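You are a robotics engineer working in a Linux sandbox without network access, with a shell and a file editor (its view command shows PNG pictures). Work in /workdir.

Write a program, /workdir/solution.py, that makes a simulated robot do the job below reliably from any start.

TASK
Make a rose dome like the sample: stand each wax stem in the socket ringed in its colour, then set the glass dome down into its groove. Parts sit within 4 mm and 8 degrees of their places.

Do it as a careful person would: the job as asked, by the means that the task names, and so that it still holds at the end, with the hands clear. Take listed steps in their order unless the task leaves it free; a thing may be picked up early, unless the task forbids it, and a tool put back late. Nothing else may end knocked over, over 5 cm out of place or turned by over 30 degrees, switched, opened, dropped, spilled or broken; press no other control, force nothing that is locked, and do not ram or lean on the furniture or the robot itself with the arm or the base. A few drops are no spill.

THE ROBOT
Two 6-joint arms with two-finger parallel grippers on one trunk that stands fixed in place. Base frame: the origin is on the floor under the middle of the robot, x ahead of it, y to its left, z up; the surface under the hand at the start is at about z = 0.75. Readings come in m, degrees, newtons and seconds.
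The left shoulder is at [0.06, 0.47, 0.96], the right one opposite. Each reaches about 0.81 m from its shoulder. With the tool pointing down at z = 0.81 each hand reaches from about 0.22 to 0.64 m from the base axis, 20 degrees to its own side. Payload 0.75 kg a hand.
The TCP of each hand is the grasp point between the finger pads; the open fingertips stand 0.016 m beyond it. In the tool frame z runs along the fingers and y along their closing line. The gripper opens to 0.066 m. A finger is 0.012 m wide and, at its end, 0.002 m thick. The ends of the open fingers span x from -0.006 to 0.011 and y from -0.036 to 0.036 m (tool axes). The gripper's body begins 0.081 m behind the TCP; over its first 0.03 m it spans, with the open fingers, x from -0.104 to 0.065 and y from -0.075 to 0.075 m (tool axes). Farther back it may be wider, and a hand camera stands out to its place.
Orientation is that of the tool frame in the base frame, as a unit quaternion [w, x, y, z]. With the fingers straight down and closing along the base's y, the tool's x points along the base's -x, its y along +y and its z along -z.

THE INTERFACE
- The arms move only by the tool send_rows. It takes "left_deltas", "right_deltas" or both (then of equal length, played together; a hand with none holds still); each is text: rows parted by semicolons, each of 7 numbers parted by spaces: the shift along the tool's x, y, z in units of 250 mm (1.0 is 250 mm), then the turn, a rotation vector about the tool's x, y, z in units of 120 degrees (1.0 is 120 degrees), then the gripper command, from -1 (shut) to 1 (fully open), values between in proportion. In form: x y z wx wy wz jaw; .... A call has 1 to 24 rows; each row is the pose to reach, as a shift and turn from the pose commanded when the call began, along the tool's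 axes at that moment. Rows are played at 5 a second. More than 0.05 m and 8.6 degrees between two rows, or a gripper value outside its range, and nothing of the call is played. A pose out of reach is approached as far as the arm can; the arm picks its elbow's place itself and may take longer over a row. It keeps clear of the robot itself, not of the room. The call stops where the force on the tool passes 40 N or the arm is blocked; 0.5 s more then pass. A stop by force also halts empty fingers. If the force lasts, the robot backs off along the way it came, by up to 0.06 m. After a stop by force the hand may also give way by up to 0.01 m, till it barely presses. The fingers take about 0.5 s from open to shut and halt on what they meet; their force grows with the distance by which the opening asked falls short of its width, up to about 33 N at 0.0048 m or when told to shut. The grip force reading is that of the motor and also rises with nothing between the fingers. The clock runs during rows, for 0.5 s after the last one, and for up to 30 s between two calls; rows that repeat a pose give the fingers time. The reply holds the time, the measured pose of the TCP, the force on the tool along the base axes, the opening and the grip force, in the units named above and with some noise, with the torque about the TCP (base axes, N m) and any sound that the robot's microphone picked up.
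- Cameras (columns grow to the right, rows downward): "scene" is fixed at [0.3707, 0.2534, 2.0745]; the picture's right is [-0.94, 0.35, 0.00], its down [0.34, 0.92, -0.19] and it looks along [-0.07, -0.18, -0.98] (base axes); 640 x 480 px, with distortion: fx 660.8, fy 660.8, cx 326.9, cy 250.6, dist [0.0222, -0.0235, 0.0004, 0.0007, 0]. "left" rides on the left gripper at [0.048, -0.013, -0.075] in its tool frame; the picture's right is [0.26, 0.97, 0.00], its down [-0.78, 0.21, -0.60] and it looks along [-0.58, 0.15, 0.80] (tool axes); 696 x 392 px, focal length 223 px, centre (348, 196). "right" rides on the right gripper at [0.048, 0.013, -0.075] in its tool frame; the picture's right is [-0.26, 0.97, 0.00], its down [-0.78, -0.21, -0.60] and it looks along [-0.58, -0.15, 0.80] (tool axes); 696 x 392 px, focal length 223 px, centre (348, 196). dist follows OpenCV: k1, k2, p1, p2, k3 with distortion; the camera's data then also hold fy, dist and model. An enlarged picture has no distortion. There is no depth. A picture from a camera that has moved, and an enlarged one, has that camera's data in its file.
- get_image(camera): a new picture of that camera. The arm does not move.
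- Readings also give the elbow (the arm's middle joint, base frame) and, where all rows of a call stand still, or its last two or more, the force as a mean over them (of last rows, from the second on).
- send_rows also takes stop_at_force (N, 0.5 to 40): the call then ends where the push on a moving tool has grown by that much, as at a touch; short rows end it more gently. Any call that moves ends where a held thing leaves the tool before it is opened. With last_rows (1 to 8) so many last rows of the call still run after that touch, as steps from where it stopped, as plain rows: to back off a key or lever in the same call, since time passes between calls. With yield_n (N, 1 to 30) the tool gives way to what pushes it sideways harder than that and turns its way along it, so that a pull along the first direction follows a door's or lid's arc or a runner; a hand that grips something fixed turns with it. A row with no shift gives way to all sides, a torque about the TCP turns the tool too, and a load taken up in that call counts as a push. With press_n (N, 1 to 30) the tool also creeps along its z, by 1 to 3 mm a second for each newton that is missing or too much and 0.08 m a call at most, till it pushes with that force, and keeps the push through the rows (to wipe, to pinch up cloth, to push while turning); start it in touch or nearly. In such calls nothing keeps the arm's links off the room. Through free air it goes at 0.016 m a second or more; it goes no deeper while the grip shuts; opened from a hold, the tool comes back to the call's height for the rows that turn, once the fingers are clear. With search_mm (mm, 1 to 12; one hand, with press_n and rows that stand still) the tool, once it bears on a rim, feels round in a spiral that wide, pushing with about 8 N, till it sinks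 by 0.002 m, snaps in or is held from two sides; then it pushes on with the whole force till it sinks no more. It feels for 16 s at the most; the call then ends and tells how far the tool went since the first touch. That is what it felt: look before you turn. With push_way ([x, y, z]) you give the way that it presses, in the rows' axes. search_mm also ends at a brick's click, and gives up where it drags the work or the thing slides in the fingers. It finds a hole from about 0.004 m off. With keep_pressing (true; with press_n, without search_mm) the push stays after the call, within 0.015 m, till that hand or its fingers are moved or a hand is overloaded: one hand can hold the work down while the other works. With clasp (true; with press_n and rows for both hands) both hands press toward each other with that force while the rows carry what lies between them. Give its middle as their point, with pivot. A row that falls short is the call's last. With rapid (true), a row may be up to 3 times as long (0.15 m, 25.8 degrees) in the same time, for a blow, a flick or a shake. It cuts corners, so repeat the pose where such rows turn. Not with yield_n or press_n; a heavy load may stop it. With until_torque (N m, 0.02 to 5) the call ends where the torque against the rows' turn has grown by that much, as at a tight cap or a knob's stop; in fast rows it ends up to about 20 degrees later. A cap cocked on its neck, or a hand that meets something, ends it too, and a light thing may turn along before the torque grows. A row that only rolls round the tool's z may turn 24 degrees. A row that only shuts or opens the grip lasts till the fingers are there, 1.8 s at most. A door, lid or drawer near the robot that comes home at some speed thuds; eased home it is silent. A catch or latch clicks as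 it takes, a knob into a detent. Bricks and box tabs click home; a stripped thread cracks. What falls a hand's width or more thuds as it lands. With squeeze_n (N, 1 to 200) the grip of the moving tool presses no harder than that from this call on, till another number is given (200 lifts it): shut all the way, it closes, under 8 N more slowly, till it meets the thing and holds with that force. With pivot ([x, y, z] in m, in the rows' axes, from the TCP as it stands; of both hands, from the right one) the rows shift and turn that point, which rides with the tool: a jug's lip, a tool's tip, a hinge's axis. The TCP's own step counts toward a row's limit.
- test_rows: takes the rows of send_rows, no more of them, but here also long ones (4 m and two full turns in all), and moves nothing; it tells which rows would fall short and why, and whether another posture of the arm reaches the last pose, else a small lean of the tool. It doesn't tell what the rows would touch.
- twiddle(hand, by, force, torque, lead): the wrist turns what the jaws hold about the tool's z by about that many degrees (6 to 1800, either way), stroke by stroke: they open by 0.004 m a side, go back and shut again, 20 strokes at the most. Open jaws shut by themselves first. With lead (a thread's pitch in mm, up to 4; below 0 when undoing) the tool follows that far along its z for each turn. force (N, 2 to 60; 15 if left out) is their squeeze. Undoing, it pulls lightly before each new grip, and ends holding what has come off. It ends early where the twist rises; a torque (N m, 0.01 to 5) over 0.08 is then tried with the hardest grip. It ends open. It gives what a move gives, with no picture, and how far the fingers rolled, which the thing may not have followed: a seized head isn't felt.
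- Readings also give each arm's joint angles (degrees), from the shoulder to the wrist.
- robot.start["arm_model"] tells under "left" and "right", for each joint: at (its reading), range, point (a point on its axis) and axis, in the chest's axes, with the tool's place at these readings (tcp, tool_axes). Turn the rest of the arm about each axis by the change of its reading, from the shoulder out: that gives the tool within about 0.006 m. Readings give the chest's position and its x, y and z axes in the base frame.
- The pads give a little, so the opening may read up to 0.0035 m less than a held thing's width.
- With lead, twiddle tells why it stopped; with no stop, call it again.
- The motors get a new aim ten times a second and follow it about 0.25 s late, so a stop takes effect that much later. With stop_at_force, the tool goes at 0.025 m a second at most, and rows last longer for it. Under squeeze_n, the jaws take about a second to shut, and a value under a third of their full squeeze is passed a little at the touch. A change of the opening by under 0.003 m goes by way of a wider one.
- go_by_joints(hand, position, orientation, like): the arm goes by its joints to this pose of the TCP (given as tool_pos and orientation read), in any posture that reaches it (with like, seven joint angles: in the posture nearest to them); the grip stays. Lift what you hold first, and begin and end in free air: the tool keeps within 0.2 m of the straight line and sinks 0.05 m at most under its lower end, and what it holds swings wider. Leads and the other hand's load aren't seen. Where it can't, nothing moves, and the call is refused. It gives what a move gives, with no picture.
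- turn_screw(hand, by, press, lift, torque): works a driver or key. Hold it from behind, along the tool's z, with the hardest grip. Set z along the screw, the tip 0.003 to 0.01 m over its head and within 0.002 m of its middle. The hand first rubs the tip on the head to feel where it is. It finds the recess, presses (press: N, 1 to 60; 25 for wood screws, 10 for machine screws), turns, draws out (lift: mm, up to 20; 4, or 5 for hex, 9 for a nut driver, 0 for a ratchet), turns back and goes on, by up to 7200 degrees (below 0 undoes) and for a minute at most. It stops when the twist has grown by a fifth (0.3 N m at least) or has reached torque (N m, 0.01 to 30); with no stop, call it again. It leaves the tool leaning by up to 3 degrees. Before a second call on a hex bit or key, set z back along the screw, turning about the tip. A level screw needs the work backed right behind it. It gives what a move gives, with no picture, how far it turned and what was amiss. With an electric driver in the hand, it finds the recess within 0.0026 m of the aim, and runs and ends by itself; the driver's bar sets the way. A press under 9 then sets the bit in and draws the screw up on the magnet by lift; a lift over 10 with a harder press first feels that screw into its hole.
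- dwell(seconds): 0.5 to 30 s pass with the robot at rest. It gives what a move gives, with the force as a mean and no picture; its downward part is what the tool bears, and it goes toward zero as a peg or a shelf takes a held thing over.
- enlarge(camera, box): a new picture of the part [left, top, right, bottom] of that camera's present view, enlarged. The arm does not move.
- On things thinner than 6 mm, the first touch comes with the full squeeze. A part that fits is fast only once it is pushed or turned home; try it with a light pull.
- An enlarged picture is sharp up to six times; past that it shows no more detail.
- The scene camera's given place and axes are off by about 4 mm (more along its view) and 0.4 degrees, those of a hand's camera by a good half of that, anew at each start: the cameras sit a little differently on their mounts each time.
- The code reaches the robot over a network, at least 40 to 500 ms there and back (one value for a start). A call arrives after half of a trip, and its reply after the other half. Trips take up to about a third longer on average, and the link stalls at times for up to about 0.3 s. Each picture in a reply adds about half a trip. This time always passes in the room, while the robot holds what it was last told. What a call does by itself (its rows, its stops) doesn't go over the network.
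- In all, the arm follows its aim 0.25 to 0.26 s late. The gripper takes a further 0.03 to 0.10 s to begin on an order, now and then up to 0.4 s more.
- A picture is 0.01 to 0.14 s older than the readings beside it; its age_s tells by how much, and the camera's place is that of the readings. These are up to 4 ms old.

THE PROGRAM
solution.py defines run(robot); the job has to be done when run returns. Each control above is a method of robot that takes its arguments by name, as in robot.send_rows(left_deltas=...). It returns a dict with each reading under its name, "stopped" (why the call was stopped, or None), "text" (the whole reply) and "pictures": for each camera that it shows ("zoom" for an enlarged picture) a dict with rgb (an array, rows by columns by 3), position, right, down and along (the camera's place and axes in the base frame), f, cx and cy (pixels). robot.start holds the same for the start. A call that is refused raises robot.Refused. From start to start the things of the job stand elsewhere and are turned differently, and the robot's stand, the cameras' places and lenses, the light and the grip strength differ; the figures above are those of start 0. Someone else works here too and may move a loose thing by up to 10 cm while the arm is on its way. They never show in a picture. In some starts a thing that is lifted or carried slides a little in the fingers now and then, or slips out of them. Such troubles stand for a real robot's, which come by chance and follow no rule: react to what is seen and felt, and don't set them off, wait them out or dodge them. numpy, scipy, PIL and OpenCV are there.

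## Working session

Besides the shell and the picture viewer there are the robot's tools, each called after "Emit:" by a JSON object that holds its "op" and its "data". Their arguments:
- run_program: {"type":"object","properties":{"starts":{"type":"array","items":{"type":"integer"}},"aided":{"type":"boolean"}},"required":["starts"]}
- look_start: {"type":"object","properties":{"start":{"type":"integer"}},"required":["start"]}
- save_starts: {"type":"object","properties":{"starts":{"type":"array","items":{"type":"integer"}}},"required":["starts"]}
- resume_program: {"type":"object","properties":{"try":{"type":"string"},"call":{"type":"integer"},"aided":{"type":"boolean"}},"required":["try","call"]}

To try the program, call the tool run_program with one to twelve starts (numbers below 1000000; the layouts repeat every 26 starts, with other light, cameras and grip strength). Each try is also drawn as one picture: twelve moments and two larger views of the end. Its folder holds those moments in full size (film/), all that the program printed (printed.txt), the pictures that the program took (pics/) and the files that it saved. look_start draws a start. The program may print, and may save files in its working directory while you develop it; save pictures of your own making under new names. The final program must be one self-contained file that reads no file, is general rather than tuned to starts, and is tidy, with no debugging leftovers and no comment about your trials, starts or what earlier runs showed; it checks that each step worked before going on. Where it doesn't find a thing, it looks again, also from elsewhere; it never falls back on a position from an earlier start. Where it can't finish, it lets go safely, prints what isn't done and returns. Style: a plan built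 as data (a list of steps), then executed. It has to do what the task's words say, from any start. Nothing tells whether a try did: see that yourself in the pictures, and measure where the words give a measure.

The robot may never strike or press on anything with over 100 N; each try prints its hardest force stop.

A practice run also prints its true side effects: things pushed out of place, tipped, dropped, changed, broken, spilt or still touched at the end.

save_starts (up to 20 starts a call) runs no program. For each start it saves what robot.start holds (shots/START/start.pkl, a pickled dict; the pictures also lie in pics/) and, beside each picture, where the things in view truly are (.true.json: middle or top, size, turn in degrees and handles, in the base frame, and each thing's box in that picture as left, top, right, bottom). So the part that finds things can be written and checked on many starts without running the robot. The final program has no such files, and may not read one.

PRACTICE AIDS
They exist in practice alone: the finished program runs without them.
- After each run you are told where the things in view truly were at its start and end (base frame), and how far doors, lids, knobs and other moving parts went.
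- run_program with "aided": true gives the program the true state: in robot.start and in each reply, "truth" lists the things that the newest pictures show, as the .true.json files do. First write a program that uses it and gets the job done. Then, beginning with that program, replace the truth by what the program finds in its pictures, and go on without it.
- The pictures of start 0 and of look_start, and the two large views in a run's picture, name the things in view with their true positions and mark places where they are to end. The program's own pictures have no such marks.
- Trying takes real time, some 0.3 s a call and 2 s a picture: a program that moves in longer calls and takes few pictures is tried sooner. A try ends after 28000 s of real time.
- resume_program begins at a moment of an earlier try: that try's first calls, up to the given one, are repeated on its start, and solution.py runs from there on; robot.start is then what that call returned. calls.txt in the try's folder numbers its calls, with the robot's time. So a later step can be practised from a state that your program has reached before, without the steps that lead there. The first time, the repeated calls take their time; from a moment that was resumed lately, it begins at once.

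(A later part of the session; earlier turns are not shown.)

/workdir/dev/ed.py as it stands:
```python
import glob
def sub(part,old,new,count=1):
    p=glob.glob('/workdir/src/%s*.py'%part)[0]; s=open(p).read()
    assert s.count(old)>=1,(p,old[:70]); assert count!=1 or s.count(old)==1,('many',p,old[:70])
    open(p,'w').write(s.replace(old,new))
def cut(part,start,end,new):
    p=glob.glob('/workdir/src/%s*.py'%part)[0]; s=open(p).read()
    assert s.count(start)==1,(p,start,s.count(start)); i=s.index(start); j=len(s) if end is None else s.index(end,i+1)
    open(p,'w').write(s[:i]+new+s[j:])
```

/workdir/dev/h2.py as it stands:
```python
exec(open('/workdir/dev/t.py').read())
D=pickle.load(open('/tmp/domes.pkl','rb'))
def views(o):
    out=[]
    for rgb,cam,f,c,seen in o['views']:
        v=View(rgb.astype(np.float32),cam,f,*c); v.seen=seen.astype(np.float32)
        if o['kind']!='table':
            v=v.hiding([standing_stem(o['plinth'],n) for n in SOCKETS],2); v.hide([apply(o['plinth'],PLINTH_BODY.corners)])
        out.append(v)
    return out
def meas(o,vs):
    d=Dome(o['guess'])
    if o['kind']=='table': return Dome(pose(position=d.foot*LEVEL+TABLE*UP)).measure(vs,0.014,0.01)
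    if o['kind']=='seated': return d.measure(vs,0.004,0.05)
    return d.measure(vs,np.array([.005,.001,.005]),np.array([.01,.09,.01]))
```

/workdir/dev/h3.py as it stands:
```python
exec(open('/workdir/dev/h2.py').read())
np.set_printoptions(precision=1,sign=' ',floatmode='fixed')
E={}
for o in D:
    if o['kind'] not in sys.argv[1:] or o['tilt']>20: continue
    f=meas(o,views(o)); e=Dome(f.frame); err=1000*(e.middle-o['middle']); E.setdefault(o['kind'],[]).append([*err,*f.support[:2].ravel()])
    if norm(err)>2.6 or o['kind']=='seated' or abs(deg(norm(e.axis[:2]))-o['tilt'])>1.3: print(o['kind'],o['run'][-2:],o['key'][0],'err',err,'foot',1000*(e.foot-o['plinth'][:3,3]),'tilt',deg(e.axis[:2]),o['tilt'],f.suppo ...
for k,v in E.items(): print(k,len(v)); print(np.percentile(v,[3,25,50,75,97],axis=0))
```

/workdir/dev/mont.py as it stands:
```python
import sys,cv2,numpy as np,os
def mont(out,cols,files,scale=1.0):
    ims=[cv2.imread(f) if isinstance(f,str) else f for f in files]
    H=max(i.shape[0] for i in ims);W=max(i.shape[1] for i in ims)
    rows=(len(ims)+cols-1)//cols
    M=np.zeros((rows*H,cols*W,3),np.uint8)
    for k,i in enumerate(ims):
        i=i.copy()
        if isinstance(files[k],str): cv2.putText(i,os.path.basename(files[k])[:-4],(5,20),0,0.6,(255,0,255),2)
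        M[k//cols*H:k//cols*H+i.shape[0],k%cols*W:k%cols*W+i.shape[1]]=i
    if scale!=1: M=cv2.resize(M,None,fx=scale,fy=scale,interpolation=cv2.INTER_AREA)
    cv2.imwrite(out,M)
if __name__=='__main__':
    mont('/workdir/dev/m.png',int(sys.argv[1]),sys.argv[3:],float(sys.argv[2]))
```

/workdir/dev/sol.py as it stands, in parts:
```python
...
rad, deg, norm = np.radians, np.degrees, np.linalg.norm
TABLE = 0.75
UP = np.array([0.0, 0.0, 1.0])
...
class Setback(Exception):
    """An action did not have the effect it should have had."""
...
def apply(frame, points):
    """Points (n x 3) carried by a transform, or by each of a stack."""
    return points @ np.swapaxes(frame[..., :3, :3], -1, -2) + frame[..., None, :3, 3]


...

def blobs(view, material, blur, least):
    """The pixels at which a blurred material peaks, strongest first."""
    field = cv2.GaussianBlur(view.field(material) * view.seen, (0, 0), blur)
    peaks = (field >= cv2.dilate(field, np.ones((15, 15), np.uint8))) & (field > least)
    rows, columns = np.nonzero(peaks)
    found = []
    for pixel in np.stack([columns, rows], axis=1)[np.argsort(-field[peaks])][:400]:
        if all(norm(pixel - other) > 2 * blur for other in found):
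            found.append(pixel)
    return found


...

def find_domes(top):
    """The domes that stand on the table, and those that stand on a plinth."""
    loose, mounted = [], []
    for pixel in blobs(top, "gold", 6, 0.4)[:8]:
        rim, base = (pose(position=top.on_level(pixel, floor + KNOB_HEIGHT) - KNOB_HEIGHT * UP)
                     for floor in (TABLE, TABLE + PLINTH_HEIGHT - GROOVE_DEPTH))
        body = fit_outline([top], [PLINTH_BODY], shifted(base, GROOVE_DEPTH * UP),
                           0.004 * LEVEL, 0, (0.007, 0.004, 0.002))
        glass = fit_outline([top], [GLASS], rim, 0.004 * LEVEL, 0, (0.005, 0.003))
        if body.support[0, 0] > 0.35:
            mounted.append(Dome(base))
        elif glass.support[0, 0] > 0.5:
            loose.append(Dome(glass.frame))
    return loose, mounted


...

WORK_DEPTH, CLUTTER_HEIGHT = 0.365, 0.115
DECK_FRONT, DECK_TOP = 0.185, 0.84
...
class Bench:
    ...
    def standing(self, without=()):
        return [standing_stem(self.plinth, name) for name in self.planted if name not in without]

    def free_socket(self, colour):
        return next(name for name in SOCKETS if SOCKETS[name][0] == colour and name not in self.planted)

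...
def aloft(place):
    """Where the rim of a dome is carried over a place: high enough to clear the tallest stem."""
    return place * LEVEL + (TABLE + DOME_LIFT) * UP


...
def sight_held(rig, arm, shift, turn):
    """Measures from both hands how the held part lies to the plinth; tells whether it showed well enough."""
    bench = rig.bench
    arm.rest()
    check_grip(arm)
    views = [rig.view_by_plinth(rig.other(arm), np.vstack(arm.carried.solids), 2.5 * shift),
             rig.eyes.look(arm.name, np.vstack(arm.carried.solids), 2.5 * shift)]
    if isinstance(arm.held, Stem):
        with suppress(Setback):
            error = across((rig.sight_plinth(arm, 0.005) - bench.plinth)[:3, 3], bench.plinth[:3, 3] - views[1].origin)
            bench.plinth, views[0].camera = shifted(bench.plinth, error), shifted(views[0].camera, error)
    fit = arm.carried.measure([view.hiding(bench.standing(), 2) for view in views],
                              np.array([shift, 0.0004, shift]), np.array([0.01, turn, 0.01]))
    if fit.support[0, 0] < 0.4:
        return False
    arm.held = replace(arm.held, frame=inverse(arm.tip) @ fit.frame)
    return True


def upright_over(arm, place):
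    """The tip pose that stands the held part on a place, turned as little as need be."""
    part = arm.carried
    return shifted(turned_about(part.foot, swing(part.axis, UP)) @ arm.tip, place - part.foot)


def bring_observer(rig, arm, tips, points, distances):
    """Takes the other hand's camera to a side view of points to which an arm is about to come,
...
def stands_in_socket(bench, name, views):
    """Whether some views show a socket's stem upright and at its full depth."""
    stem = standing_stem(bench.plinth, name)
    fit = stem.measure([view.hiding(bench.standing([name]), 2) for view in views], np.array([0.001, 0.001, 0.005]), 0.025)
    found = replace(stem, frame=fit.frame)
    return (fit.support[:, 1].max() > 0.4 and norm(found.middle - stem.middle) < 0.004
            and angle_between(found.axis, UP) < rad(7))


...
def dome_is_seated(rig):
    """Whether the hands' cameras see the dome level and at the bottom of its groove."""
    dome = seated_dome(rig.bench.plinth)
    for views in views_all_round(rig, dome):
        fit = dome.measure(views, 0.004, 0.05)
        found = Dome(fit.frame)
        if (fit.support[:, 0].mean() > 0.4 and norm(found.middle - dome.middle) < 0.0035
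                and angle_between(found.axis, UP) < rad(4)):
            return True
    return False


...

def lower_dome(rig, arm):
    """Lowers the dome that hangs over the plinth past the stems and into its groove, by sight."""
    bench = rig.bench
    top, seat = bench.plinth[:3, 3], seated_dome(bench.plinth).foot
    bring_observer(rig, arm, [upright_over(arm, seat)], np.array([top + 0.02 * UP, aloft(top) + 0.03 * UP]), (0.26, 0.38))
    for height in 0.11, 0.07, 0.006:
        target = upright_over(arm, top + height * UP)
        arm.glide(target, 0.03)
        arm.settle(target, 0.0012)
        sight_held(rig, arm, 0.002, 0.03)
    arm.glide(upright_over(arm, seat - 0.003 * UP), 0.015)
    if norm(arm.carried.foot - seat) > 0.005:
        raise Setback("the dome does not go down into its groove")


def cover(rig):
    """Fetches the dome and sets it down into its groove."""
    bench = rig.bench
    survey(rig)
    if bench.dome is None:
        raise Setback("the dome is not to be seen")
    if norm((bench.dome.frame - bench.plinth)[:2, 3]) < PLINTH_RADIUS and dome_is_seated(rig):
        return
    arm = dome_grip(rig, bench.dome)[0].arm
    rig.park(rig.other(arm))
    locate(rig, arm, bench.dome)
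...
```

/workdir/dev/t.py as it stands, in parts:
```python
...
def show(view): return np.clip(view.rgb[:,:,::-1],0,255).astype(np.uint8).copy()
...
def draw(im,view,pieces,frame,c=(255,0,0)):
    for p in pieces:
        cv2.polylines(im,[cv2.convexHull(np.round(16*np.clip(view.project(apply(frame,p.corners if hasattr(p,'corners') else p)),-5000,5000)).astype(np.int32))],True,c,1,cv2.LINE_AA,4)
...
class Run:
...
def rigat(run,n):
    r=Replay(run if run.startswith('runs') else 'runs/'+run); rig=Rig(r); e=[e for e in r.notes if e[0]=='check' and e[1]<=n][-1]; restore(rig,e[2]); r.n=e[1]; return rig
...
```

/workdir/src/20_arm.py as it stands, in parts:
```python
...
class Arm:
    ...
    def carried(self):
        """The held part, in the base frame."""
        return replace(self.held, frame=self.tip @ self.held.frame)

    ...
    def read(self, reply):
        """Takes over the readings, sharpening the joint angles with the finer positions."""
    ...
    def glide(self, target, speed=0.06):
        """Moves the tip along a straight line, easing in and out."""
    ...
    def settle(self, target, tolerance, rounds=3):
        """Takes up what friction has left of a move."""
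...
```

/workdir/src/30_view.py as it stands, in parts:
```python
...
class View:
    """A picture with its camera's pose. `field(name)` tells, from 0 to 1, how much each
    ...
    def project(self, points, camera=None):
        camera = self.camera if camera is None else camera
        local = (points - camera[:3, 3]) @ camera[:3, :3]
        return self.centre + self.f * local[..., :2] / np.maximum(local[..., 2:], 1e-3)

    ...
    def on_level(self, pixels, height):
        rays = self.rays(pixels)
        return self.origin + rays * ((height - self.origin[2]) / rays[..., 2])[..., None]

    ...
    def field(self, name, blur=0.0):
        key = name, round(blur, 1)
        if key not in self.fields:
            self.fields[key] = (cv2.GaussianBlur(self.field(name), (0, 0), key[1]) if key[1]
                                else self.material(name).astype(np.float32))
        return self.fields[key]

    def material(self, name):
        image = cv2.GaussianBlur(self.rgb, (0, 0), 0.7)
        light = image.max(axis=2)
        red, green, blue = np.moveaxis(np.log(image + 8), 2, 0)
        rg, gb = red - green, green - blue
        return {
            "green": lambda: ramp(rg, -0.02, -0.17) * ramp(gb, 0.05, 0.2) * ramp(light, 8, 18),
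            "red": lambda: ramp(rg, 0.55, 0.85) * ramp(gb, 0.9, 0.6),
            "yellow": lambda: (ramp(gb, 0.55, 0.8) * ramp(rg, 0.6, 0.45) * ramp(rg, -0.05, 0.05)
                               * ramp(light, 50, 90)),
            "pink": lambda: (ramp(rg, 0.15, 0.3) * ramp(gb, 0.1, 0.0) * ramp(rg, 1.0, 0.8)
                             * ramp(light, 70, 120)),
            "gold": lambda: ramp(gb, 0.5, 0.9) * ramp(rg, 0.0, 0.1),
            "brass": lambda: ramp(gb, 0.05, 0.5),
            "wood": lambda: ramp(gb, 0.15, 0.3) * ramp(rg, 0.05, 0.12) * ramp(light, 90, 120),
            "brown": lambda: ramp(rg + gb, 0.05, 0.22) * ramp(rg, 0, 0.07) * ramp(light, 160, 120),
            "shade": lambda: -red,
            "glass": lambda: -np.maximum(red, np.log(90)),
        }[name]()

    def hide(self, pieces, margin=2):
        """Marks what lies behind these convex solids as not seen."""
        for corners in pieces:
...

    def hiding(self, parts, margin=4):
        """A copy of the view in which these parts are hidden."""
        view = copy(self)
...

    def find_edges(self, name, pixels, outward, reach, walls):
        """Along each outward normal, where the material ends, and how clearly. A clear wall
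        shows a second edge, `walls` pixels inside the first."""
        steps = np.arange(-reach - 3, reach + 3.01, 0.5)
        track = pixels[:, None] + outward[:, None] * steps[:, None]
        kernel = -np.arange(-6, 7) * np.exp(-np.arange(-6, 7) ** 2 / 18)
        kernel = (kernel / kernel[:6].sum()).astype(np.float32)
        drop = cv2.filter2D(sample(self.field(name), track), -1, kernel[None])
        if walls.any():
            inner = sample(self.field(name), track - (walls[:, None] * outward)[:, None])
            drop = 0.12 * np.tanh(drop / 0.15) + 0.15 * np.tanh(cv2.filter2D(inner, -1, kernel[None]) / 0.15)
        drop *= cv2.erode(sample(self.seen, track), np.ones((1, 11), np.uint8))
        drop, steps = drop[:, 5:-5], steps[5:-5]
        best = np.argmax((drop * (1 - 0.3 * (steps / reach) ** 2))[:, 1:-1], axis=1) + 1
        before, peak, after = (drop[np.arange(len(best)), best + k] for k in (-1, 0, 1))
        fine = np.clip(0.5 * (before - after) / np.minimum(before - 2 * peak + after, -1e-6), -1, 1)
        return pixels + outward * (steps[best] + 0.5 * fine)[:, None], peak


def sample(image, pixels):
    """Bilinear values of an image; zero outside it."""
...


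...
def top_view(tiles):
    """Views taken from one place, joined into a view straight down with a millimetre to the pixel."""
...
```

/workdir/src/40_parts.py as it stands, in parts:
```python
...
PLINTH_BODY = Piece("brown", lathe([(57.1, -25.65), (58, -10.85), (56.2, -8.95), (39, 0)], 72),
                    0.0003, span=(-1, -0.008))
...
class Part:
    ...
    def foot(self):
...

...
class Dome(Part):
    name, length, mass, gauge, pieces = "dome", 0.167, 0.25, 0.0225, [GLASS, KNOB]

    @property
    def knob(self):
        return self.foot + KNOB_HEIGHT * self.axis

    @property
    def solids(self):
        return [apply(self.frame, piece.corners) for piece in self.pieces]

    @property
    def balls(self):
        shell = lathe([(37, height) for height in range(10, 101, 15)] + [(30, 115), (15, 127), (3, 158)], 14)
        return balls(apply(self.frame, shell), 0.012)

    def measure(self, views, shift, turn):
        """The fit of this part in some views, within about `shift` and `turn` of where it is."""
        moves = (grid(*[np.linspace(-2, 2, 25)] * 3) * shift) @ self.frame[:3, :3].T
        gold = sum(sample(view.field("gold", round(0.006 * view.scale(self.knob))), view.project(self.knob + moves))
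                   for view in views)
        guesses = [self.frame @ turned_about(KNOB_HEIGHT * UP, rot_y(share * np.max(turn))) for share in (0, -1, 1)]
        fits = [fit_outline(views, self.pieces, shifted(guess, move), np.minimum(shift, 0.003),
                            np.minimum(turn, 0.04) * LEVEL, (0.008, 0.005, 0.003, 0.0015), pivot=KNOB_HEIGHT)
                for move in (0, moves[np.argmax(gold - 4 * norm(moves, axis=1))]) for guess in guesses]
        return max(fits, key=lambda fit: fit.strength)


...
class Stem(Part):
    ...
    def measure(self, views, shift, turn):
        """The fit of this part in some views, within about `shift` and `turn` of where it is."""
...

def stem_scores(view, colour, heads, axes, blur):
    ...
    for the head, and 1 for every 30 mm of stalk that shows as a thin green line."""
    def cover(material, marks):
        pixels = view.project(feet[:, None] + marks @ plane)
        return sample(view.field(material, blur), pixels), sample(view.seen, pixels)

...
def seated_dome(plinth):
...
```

View /workdir/dev/m.png

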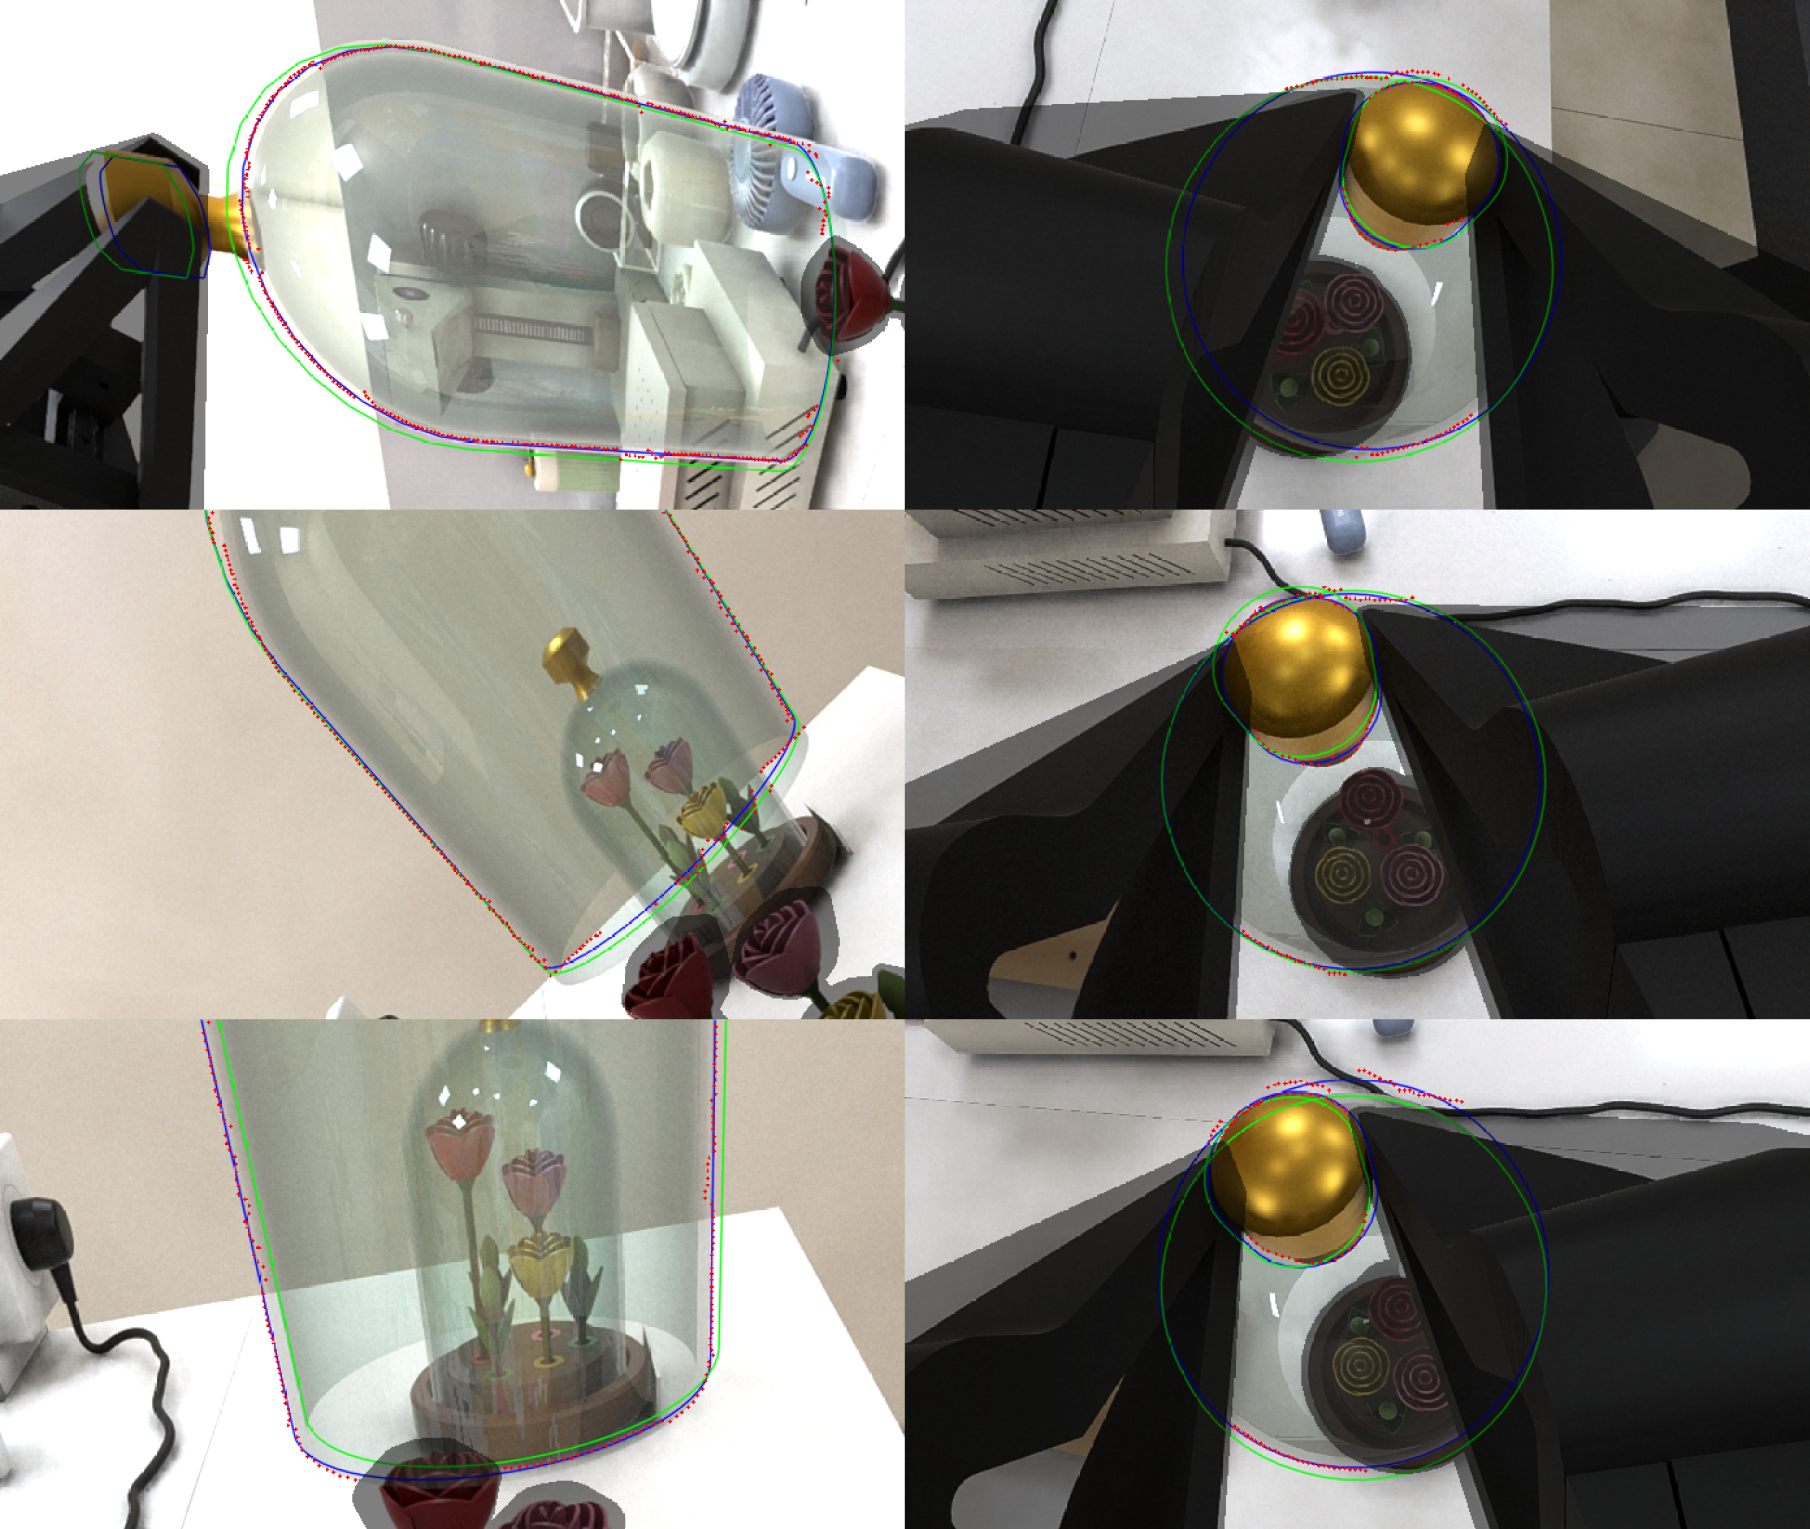

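```bash
cd /workdir; cat > /tmp/e.py <<'EOF'
exec(open('/workdir/dev/ed.py').read())
sub('30','''            "glass": lambda: -np.maximum(red, np.log(90)),''','''            "glass": lambda: -blue,''')
sub('30','''A clear wall
        shows a second edge, `walls` pixels inside the first."""''','''A wall of glass
        shows as two faint steps, `walls` pixels apart, of which the outer may go either way."""''')
cut('30','        if walls.any():','        drop *= cv2.erode(','''        if walls.any():
            inner = sample(self.field(name), track - (walls[:, None] * outward)[:, None])
            inner = cv2.filter2D(inner, -1, kernel[None])
            faint = cv2.dilate(np.maximum(abs(drop), abs(inner)), np.ones((1, 15), np.uint8)) < 0.5
            drop = faint * (0.12 * np.tanh(np.maximum(drop, -0.5 * drop) / 0.15) + 0.15 * np.tanh(inner / 0.15))
''')
EOF
python3 /tmp/e.py; (python3 dev/h3.py table seated | grep -v "^seated 50" > /tmp/o1 &  python3 dev/h3.py held; wait; cat /tmp/o1)
```

```text
held 28 799 err [ 4.6  2.7  2.1] foot [   9.6    2.9  112.7] tilt [-2.7 -0.8] 0 [ 0.8  0.0  0.6  0.9]
held 30 907 err [-1.1 -4.0  4.2] foot [  1.6 -11.6 114.8] tilt [-0.5  3.1] 1 [ 0.7  0.0  0.6  0.9]
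held 37 671 err [ 0.3  0.2  1.3] foot [-2.5 -6.7 65.9] tilt [ 0.5  2.6] 4 [ 0.9  0.0  0.8  0.9]
held 37 681 err [ 3.0  1.6  1.0] foot [ 7.7  4.4  4.7] tilt [-2.6 -1.9] 5 [ 0.9  0.0  0.4  1.0]
held 96
[[-1.1 -1.3 -0.8  0.7  0.0  0.5  0.2]
 [-0.5 -0.6 -0.1  0.8  0.0  0.7  0.8]
 [-0.3 -0.3  0.2  0.9  0.0  1.0  1.0]
 [ 0.2  0.2  0.6  0.9  0.5  1.0  1.0]
 [ 0.8  1.3  1.8  1.0  1.0  1.0  1.0]]
table 28 748 err [ 1.6  0.0  2.2] foot [ -33.5 -168.0  -26.3] tilt [ 0.1  0.0] 0 [ 0.9  0.8  0.8  0.8]
table 29 708 err [ -3.7 -12.2   5.4] foot [ -68.3 -144.7  -22.4] tilt [-2.3 -7.2] 0 [ 0.8  0.1  0.3  0.0]
table 37 715 err [ 5.3 -0.4 -0.4] foot [  86.2 -163.6  -28.9] tilt [ 0.1  0.2] 0 [ 0.9  0.8  0.8  0.8]
table 43
[[-1.9 -2.1 -0.3  0.8  0.2  0.7  0.4]
 [-0.4 -0.9  0.3  0.8  0.8  0.8  0.8]
 [ 0.5 -0.4  0.7  0.9  0.8  0.8  0.9]
 [ 1.1  0.0  1.0  0.9  0.9  0.9  0.9]
 [ 1.7  0.6  2.1  1.0  0.9  1.0  0.9]]
seated 7
[[-0.2 -0.4  0.6  0.8  0.7  0.8  0.8]
 [-0.1 -0.3  0.7  0.8  0.7  0.8  0.9]
 [-0.0 -0.2  0.8  0.8  0.8  0.8  0.9]
 [ 0.0 -0.2  0.9  0.8  0.9  0.9  0.9]
 [ 0.1 -0.2  0.9  0.9  0.9  0.9  0.9]]
```

```bash
cd /workdir; cat > /tmp/e.py <<'EOF'
exec(open('/workdir/dev/ed.py').read())
sub('40','"dome", 0.167, 0.25, 0.0225','"dome", 0.167, 0.35, 0.0233')
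cut('80','def lower_dome','def cover','''def lower_dome(rig, arm):
    """Lowers the dome that hangs over the plinth past the stems and into its groove, by sight."""
    def hold_at(height):
        target = upright_over(arm, top + height * UP)
        arm.glide(target, 0.03)
        arm.settle(target, 0.0012)

    top, seat = rig.bench.plinth[:3, 3], seated_dome(rig.bench.plinth).foot
    bring_observer(rig, arm, [upright_over(arm, seat)], np.array([top + 0.02 * UP, aloft(top) + 0.14 * UP]),
                   (0.28, 0.4))
    for height in 0.11, 0.07, 0.008, 0.008, 0.008:
        for _ in range(3):
            hold_at(height)
            sight_held(rig, arm, 0.002, 0.03)
            if norm((arm.carried.foot - top)[:2]) < 0.0025:
                break
        if height < 0.01:
            hold_at(0.003)
            arm.glide(upright_over(arm, seat - 0.002 * UP), 0.015)
            if arm.carried.foot[2] - seat[2] < 0.006:
                return
    raise Setback("the dome does not go down into its groove")


''')
sub('60','''    def free_socket(''','''    def masked(self, view, part, without=()):
        """A view of a part with the planted stems hidden, and the plinth too if the part is of glass."""
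        view = view.hiding(self.standing(without), 2)
        view.hide([apply(self.plinth, PLINTH_BODY.corners)] if isinstance(part, Dome) else [])
        return view

    def free_socket(''')
sub('80','''    fit = arm.carried.measure([view.hiding(bench.standing(), 2) for view in views],
                              np.array([shift, 0.0004, shift]),''','''    fit = arm.carried.measure([bench.masked(view, arm.held) for view in views],
                              np.array([shift, 0.0004, shift]),''')
sub('80','''stem.measure([view.hiding(bench.standing([name]), 2) for view in views],''','''stem.measure([bench.masked(view, stem, [name]) for view in views],''')
sub('80','''        fit = dome.measure(views, 0.004, 0.05)''','''        fit = dome.measure([rig.bench.masked(view, dome) for view in views], 0.004, 0.05)''')
EOF
python3 /tmp/e.py; for s in 31 42 34 47; do echo "== $s"; grep -v "glide\|settle\|plinth \(left\|right\)" runs/019_start$s/trace.txt | tail -32 | head -20 | cut -c1-200; done
```

```text
== 31
[162 272]    measure green stem d [ 0.4 -0.3 -0. ] 0.6 z 9.7 [0.2 0.9]
[162 272]   stands left sprig True
[162 272] PLANT right sprig
[175 289] survey [398.1  32.5] dome [ 400.  -143.4] [('r', 500, 210), ('y', 414, 385), ('p', 511, 345), ('g', 297, -6), ('g', 239, 173)]
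[182 304]    measure green stem d [-0.1  1.1 -9.5] 11.2 z -7.5 [1. 1. 1. 1.]
[182 304]   setback: neither hand can get at the green stem
[182 304] CLEAR_HANDS
[188 314] PLANT right sprig
[194 317] survey [398.1  32.5] dome [ 400.  -143.4] [('r', 500, 210), ('y', 414, 385), ('p', 511, 345), ('g', 297, -6), ('g', 239, 173)]
[201 333]    measure green stem d [-0.2  0.7 -9. ] 11.1 z -7.0 [1. 1. 1. 1.]
[201 333]   setback: neither hand can get at the green stem
[201 333] CLEAR_HANDS
[207 343] PLANT right sprig
[213 345] survey [398.1  32.6] dome [ 400.  -143.4] [('r', 500, 210), ('y', 414, 385), ('p', 511, 345), ('g', 297, -6), ('g', 239, 173)]
[220 360]    measure green stem d [-0.1  0.9 -9.3] 11.1 z -7.3 [1. 1. 1. 1.]
[220 360]   setback: neither hand can get at the green stem
[220 360] CLEAR_HANDS
[226 370] PLANT right sprig
[232 372] survey [398.1  32.5] dome [ 400.  -143.3] [('r', 500, 210), ('y', 414, 385), ('p', 511, 345), ('g', 297, -6), ('g', 239, 173)]
[239 387]    measure green stem d [ 0.   0.8 -9.1] 11.2 z -7.1 [1. 1. 1. 1.]
== 42
[452 647]    measure pink stem d [-0.6  1.6 -1.1] 1.8 z 8.6 [0.6 0.8]
[452 647]   stands pink rose True
[452 647] PLANT front sprig
[466 663] survey [396.7 -27.8] dome [ 328.5 -217.1] [('y', 273, -4), ('g', 557, 43)]
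[474 678]    measure green stem d [-2.1 -0.3 -0.8] 1.5 z 1.2 [1.  1.  1.  0.9]
[474 678]   setback: neither hand can get at the green stem
[474 678] CLEAR_HANDS
[481 690] PLANT front sprig
[487 692] survey [396.7 -27.8] dome [ 328.5 -217.1] [('y', 273, -4), ('g', 557, 43)]
[497 710]    measure green stem d [-2.  -0.3 -0.7] 1.5 z 1.3 [1.  1.  1.  0.8]
[497 710]   setback: neither hand can get at the green stem
[497 710] CLEAR_HANDS
[504 721] PLANT front sprig
[510 723] survey [396.7 -27.8] dome [ 328.5 -217.2] [('y', 273, -4), ('g', 557, 43)]
[519 739]    measure green stem d [-2.  -0.2 -0.7] 1.4 z 1.3 [1.  1.  1.  0.9]
[519 739]   setback: neither hand can get at the green stem
[519 739] CLEAR_HANDS
[525 748] PLANT front sprig
[531 750] survey [396.7 -27.8] dome [ 328.5 -217.2] [('y', 273, -4), ('g', 557, 43)]
[538 762]    measure green stem d [-2.1 -0.2 -1. ] 1.5 z 1.0 [1.  1.  1.  0.8]
== 34
[382 613]    measure pink stem d [ 0.3  0.3 -1.6] 1.0 z 7.7 [0.6 0.9]
[382 613]   stands pink rose True
[382 613] PLANT front sprig
[393 626] survey [498.5  27.6] dome [568.5 -84. ] [('y', 598, 204), ('g', 603, -23)]
[405 650]    measure green stem d [ 11.3 -17.2 -19.5] 27.8 z -17.5 [0.1 0.2 0.  0. ]
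[405 650]   setback: the green stem is not where it was seen
[405 650] CLEAR_HANDS
[412 662] PLANT front sprig
[418 665] survey [498.5  27.6] dome [568.5 -84.1] [('y', 598, 204), ('g', 603, -23)]
[427 686]    measure green stem d [ 15.7 -15.2 -23.4] 18.4 z -21.4 [0.  0.3 0.  0.4]
[427 686]   setback: the green stem is not where it was seen
[427 686] CLEAR_HANDS
[435 699] PLANT front sprig
[441 701] survey [498.5  27.6] dome [568.6 -84. ] [('y', 598, 204), ('g', 603, -23)]
[450 722]    measure green stem d [ 15.1 -19.  -22.1] 21.7 z -20.1 [0.  0.3 0.  0.3]
[450 722]   setback: the green stem is not where it was seen
[450 722] CLEAR_HANDS
[457 734] PLANT front sprig
[463 736] survey [498.5  27.6] dome [568.5 -84. ] [('y', 598, 204), ('g', 603, -23)]
[475 763]    measure green stem d [ 16.7 -16.  -19.5] 22.4 z -17.5 [0.  0.1 0.  0.4]
== 47
[450 630]   setback: there is no free way for the left arm
[450 630] CLEAR_HANDS
[459 644] PLANT front sprig
[465 646] survey [399.5 -27.1] dome [ 341.4 -224.5] [('y', 313, 297), ('g', 536, 4)]
[475 662]    measure green stem d [ 0.6 -0.6 -0.5] 1.2 z 1.5 [1.  1.  1.  0.9]
[475 662]  pick green stem direct left cost 4.65 open 11 lean 54 place 16.0 bite 1.1 y 0.0 roll -10 q [ 46  54  58  -8  42 170]
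[476 665]   setback: there is no free way for the left arm
[476 665] CLEAR_HANDS
[485 678] PLANT front sprig
[491 680] survey [399.5 -27.1] dome [ 341.4 -224.6] [('y', 313, 297), ('g', 536, 4)]
[499 695]    measure green stem d [ 0.6 -1.  -0.4] 1.2 z 1.6 [1.  1.  1.  0.9]
[499 695]  pick green stem direct left cost 4.54 open 11 lean 54 place 16.0 bite 1.2 y 0.0 roll -10 q [ 46  54  58  -8  42 170]
[500 698]   setback: there is no free way for the left arm
[500 698] CLEAR_HANDS
[509 711] PLANT front sprig
[515 713] survey [399.5 -27.1] dome [ 341.4 -224.6] [('y', 313, 297), ('g', 536, 4)]
[523 728]    measure green stem d [ 0.7 -0.7 -0.3] 1.2 z 1.7 [1.  1.  1.  0.9]
[523 728]  pick green stem direct left cost 4.88 open 11 lean 54 place 16.0 bite 1.3 y 0.0 roll -10 q [ 46  54  58  -8  42 170]
[524 730]   setback: there is no free way for the left arm
[524 730] CLEAR_HANDS
```

```bash
cd /workdir; cat > /tmp/x.py <<'EOF'
exec(open('/workdir/dev/t.py').read())
ims=[]
for s,n in (31,194),(42,487),(34,418),(47,465):
    R=Run('019_start%d'%s); top=top_view([R.view(k) for k in range(n-3,n+1)]); im=show(top); rig=rigat('019_start%d'%s,n+20)
    for st in rig.bench.loose: draw(im,top,st.pieces,st.frame)
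    for x in rig.bench.edge,rig.bench.edge+WORK_DEPTH,DECK_FRONT: cv2.polylines(im,[top.project(np.array([[x,-.6,.75],[x,.6,.75]])).astype(np.int32)],False,(0,0,255))
    ims.append(im[:,150:1100]); print(rig.bench.edge)
mont('dev/m.png',2,ims,1)
EOF
python3 /tmp/x.py
```

```text
0.2325938775510204
0.23017208841622355
0.32883413099353015
0.2323014981273409
```

View /workdir/dev/m.png

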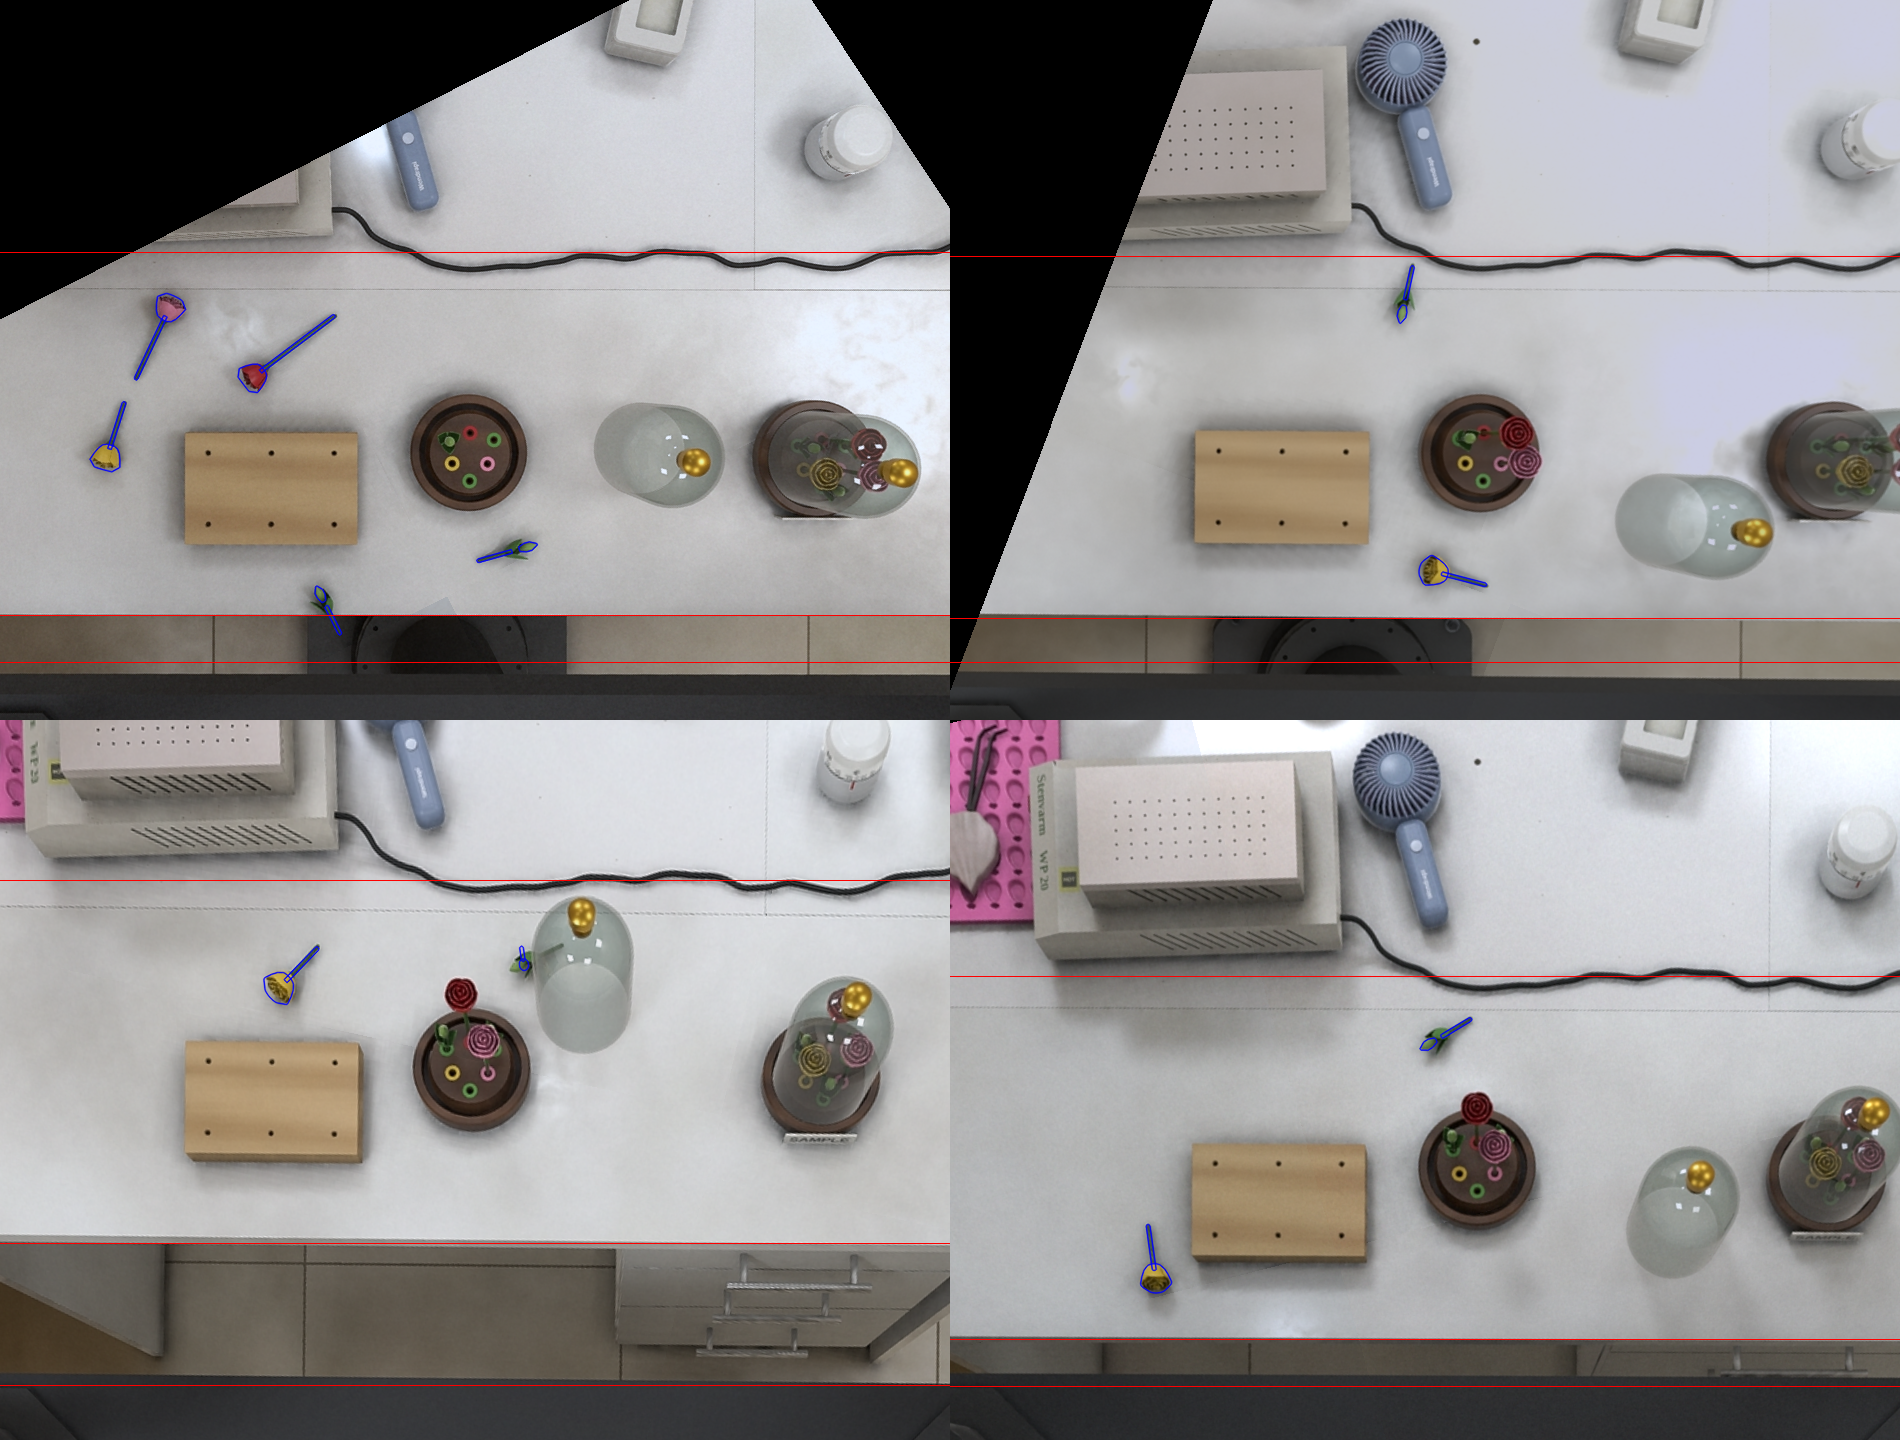

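```bash
cd /workdir; ls runs | sed 's/_start/ /' | awk '{a[$1]=a[$1]" "$2} END{for(k in a) print k,a[k]}' | sort; cat dev/x_survey.py; cat dev/g1.py; cat dev/fake.py | head -60; df -h . | tail -1
```

```text
002  1
004  0
005  0 22 9
006  0 1 10 11 2 3 4 5 6 7 8 9
007  15 17 19 2 21 3
008  0 17 2
009  0 1 2
010  0
011  0 1 2
012  0
013  0 1 12 6
014  6
015  0
016  12
017  0 1 12 13 14 18 22 6
018  28 29 30 31 33 34 35 37 42 43 47 50
019  28 29 30 31 33 34 35 37 42 43 47 50
def run(robot):
    for n in ('left','right'):
        a=Arm(robot,n)
        a.glide(shifted(a.tip,UP*max(0,1.02-a.tip[2,3])),.15)
        a.swing_to(rad([-35,-25,100,0,105,0]))
        print(a.tip[:3,3])
    robot.get_image(camera='scene')
    for x in (0,304):
        for y in (0,228):
            robot.enlarge(camera='scene',box=[x,y,x+336,y+252])
exec(open('/workdir/dev/t.py').read())
ims=[]
for run in '008_start0','008_start17','008_start2':
    R=Run(run); e=[e for e in R.fits if len(e[1])==2][0]
    for n,cam in e[1]: ims.append(rectify(R.view(n,cam),e[4],15,-4,66,8))
cv2.imwrite('dev/m.png',np.hstack(ims))
exec(open('/workdir/dev/t.py').read())
import time
def fakerig(run,n0=None):
    r=Replay(run); r.n=[i for i,e in enumerate(r.log) if e[0]=='enlarge'][0]-1
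    rig=Rig(r)
    for a in rig.arms: a.q=PARKED.copy()
    survey(rig)
    return rig
if __name__=='__main__':
  for run in sys.argv[1:]:
    rig=fakerig('runs/'+run); b=rig.bench; t=time.time(); order=planting_order(rig); print(run,order,'%.1fs'%(time.time()-t))
    for name in order:
        t=time.time(); g=stem_grip(rig,[s for s in b.loose if s.colour==SOCKETS[name][0]],name); print('  ',name,[round(float(planting_cost(rig,a,name,b.loose)),1) for a in rig.arms],describe(g),'%.1fs'%(time.time()-t))
        b.remove(g.part if g else [s for s in b.loose if s.colour==SOCKETS[name][0]][0]); b.planted.add(name)
/dev/vda        252G  4.4G   77G   6% /
```

```bash
cd /workdir; cat > dev/k1.py <<'EOF'
exec(open('/workdir/dev/t.py').read())
T={}
for run in sorted(glob.glob('runs/017_*')+glob.glob('runs/019_*')+sum((glob.glob('runs/%s_*'%a) for a in sys.argv[1:]),[])):
    R=Run(run); ns=[n for n in R.views if R.views[n][2]=='scene'][:4]; top=top_view([R.view(k) for k in ns])
    c=[e for e in R.notes if e[0]=='check'][0][2]['bench']
    T[run]=(np.clip(top.rgb,0,255).astype(np.uint8),top.camera,top.f,top.centre+.5,top.seen.astype(np.uint8),c['edge'])
pickle.dump(T,open('/tmp/tops.pkl','wb'))
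EOF
python3 dev/k1.py
cat > /tmp/e.py <<'EOF'
exec(open('/workdir/dev/ed.py').read())
sub('50','def find_domes','''def find_clutter(top, edge):
    """Rectangles (near x, middle y, half width) beyond the work strip that reach from the first
    thing in sight, other than a thin cord, to the back of the table. What is not seen counts too."""
    front, back = top.project(np.outer([edge, edge + WORK_DEPTH], [1, 0, 0]) + TABLE * UP)[:, 1].astype(int)
    light = cv2.morphologyEx(cv2.blur(top.rgb[..., 2] * top.seen, (5, 5)), cv2.MORPH_CLOSE, np.ones((27, 27)))
    taken = light[back::-1][:150] < 0.86 * np.median(light[back:front][top.seen[back:front] > 0])
    depths = np.argmax(np.pad(taken, ((0, 1), (0, 0)), constant_values=True), axis=0).reshape(-1, 50).min(axis=1)
    return top.on_level(np.stack([np.arange(len(depths)) * 50 + 25, back - depths], axis=1), TABLE)


def find_domes''')
sub('50','def blobs','WORK_DEPTH = 0.365\n\n\ndef blobs')
sub('60','WORK_DEPTH, CLUTTER_HEIGHT = 0.365, 0.115','CORD_HEIGHT, CLUTTER_HEIGHT = 0.012, 0.115')
EOF
python3 /tmp/e.py
cat > dev/k2.py <<'EOF'
exec(open('/workdir/dev/t.py').read())
ims=[]
for run,(rgb,cam,f,c,seen,edge) in pickle.load(open('/tmp/tops.pkl','rb')).items():
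    top=View(rgb.astype(np.float32),cam,f,*c); top.seen=seen.astype(np.float32); im=show(top)
    for u,v in top.project(find_clutter(top,edge)).astype(int): cv2.line(im,(u-25,v),(u+25,v),(0,0,255),4)
    ims.append(im[:330])
mont('dev/m.png',3,ims,.5)
EOF
python3 dev/k2.py
```

```text
(no output)
```

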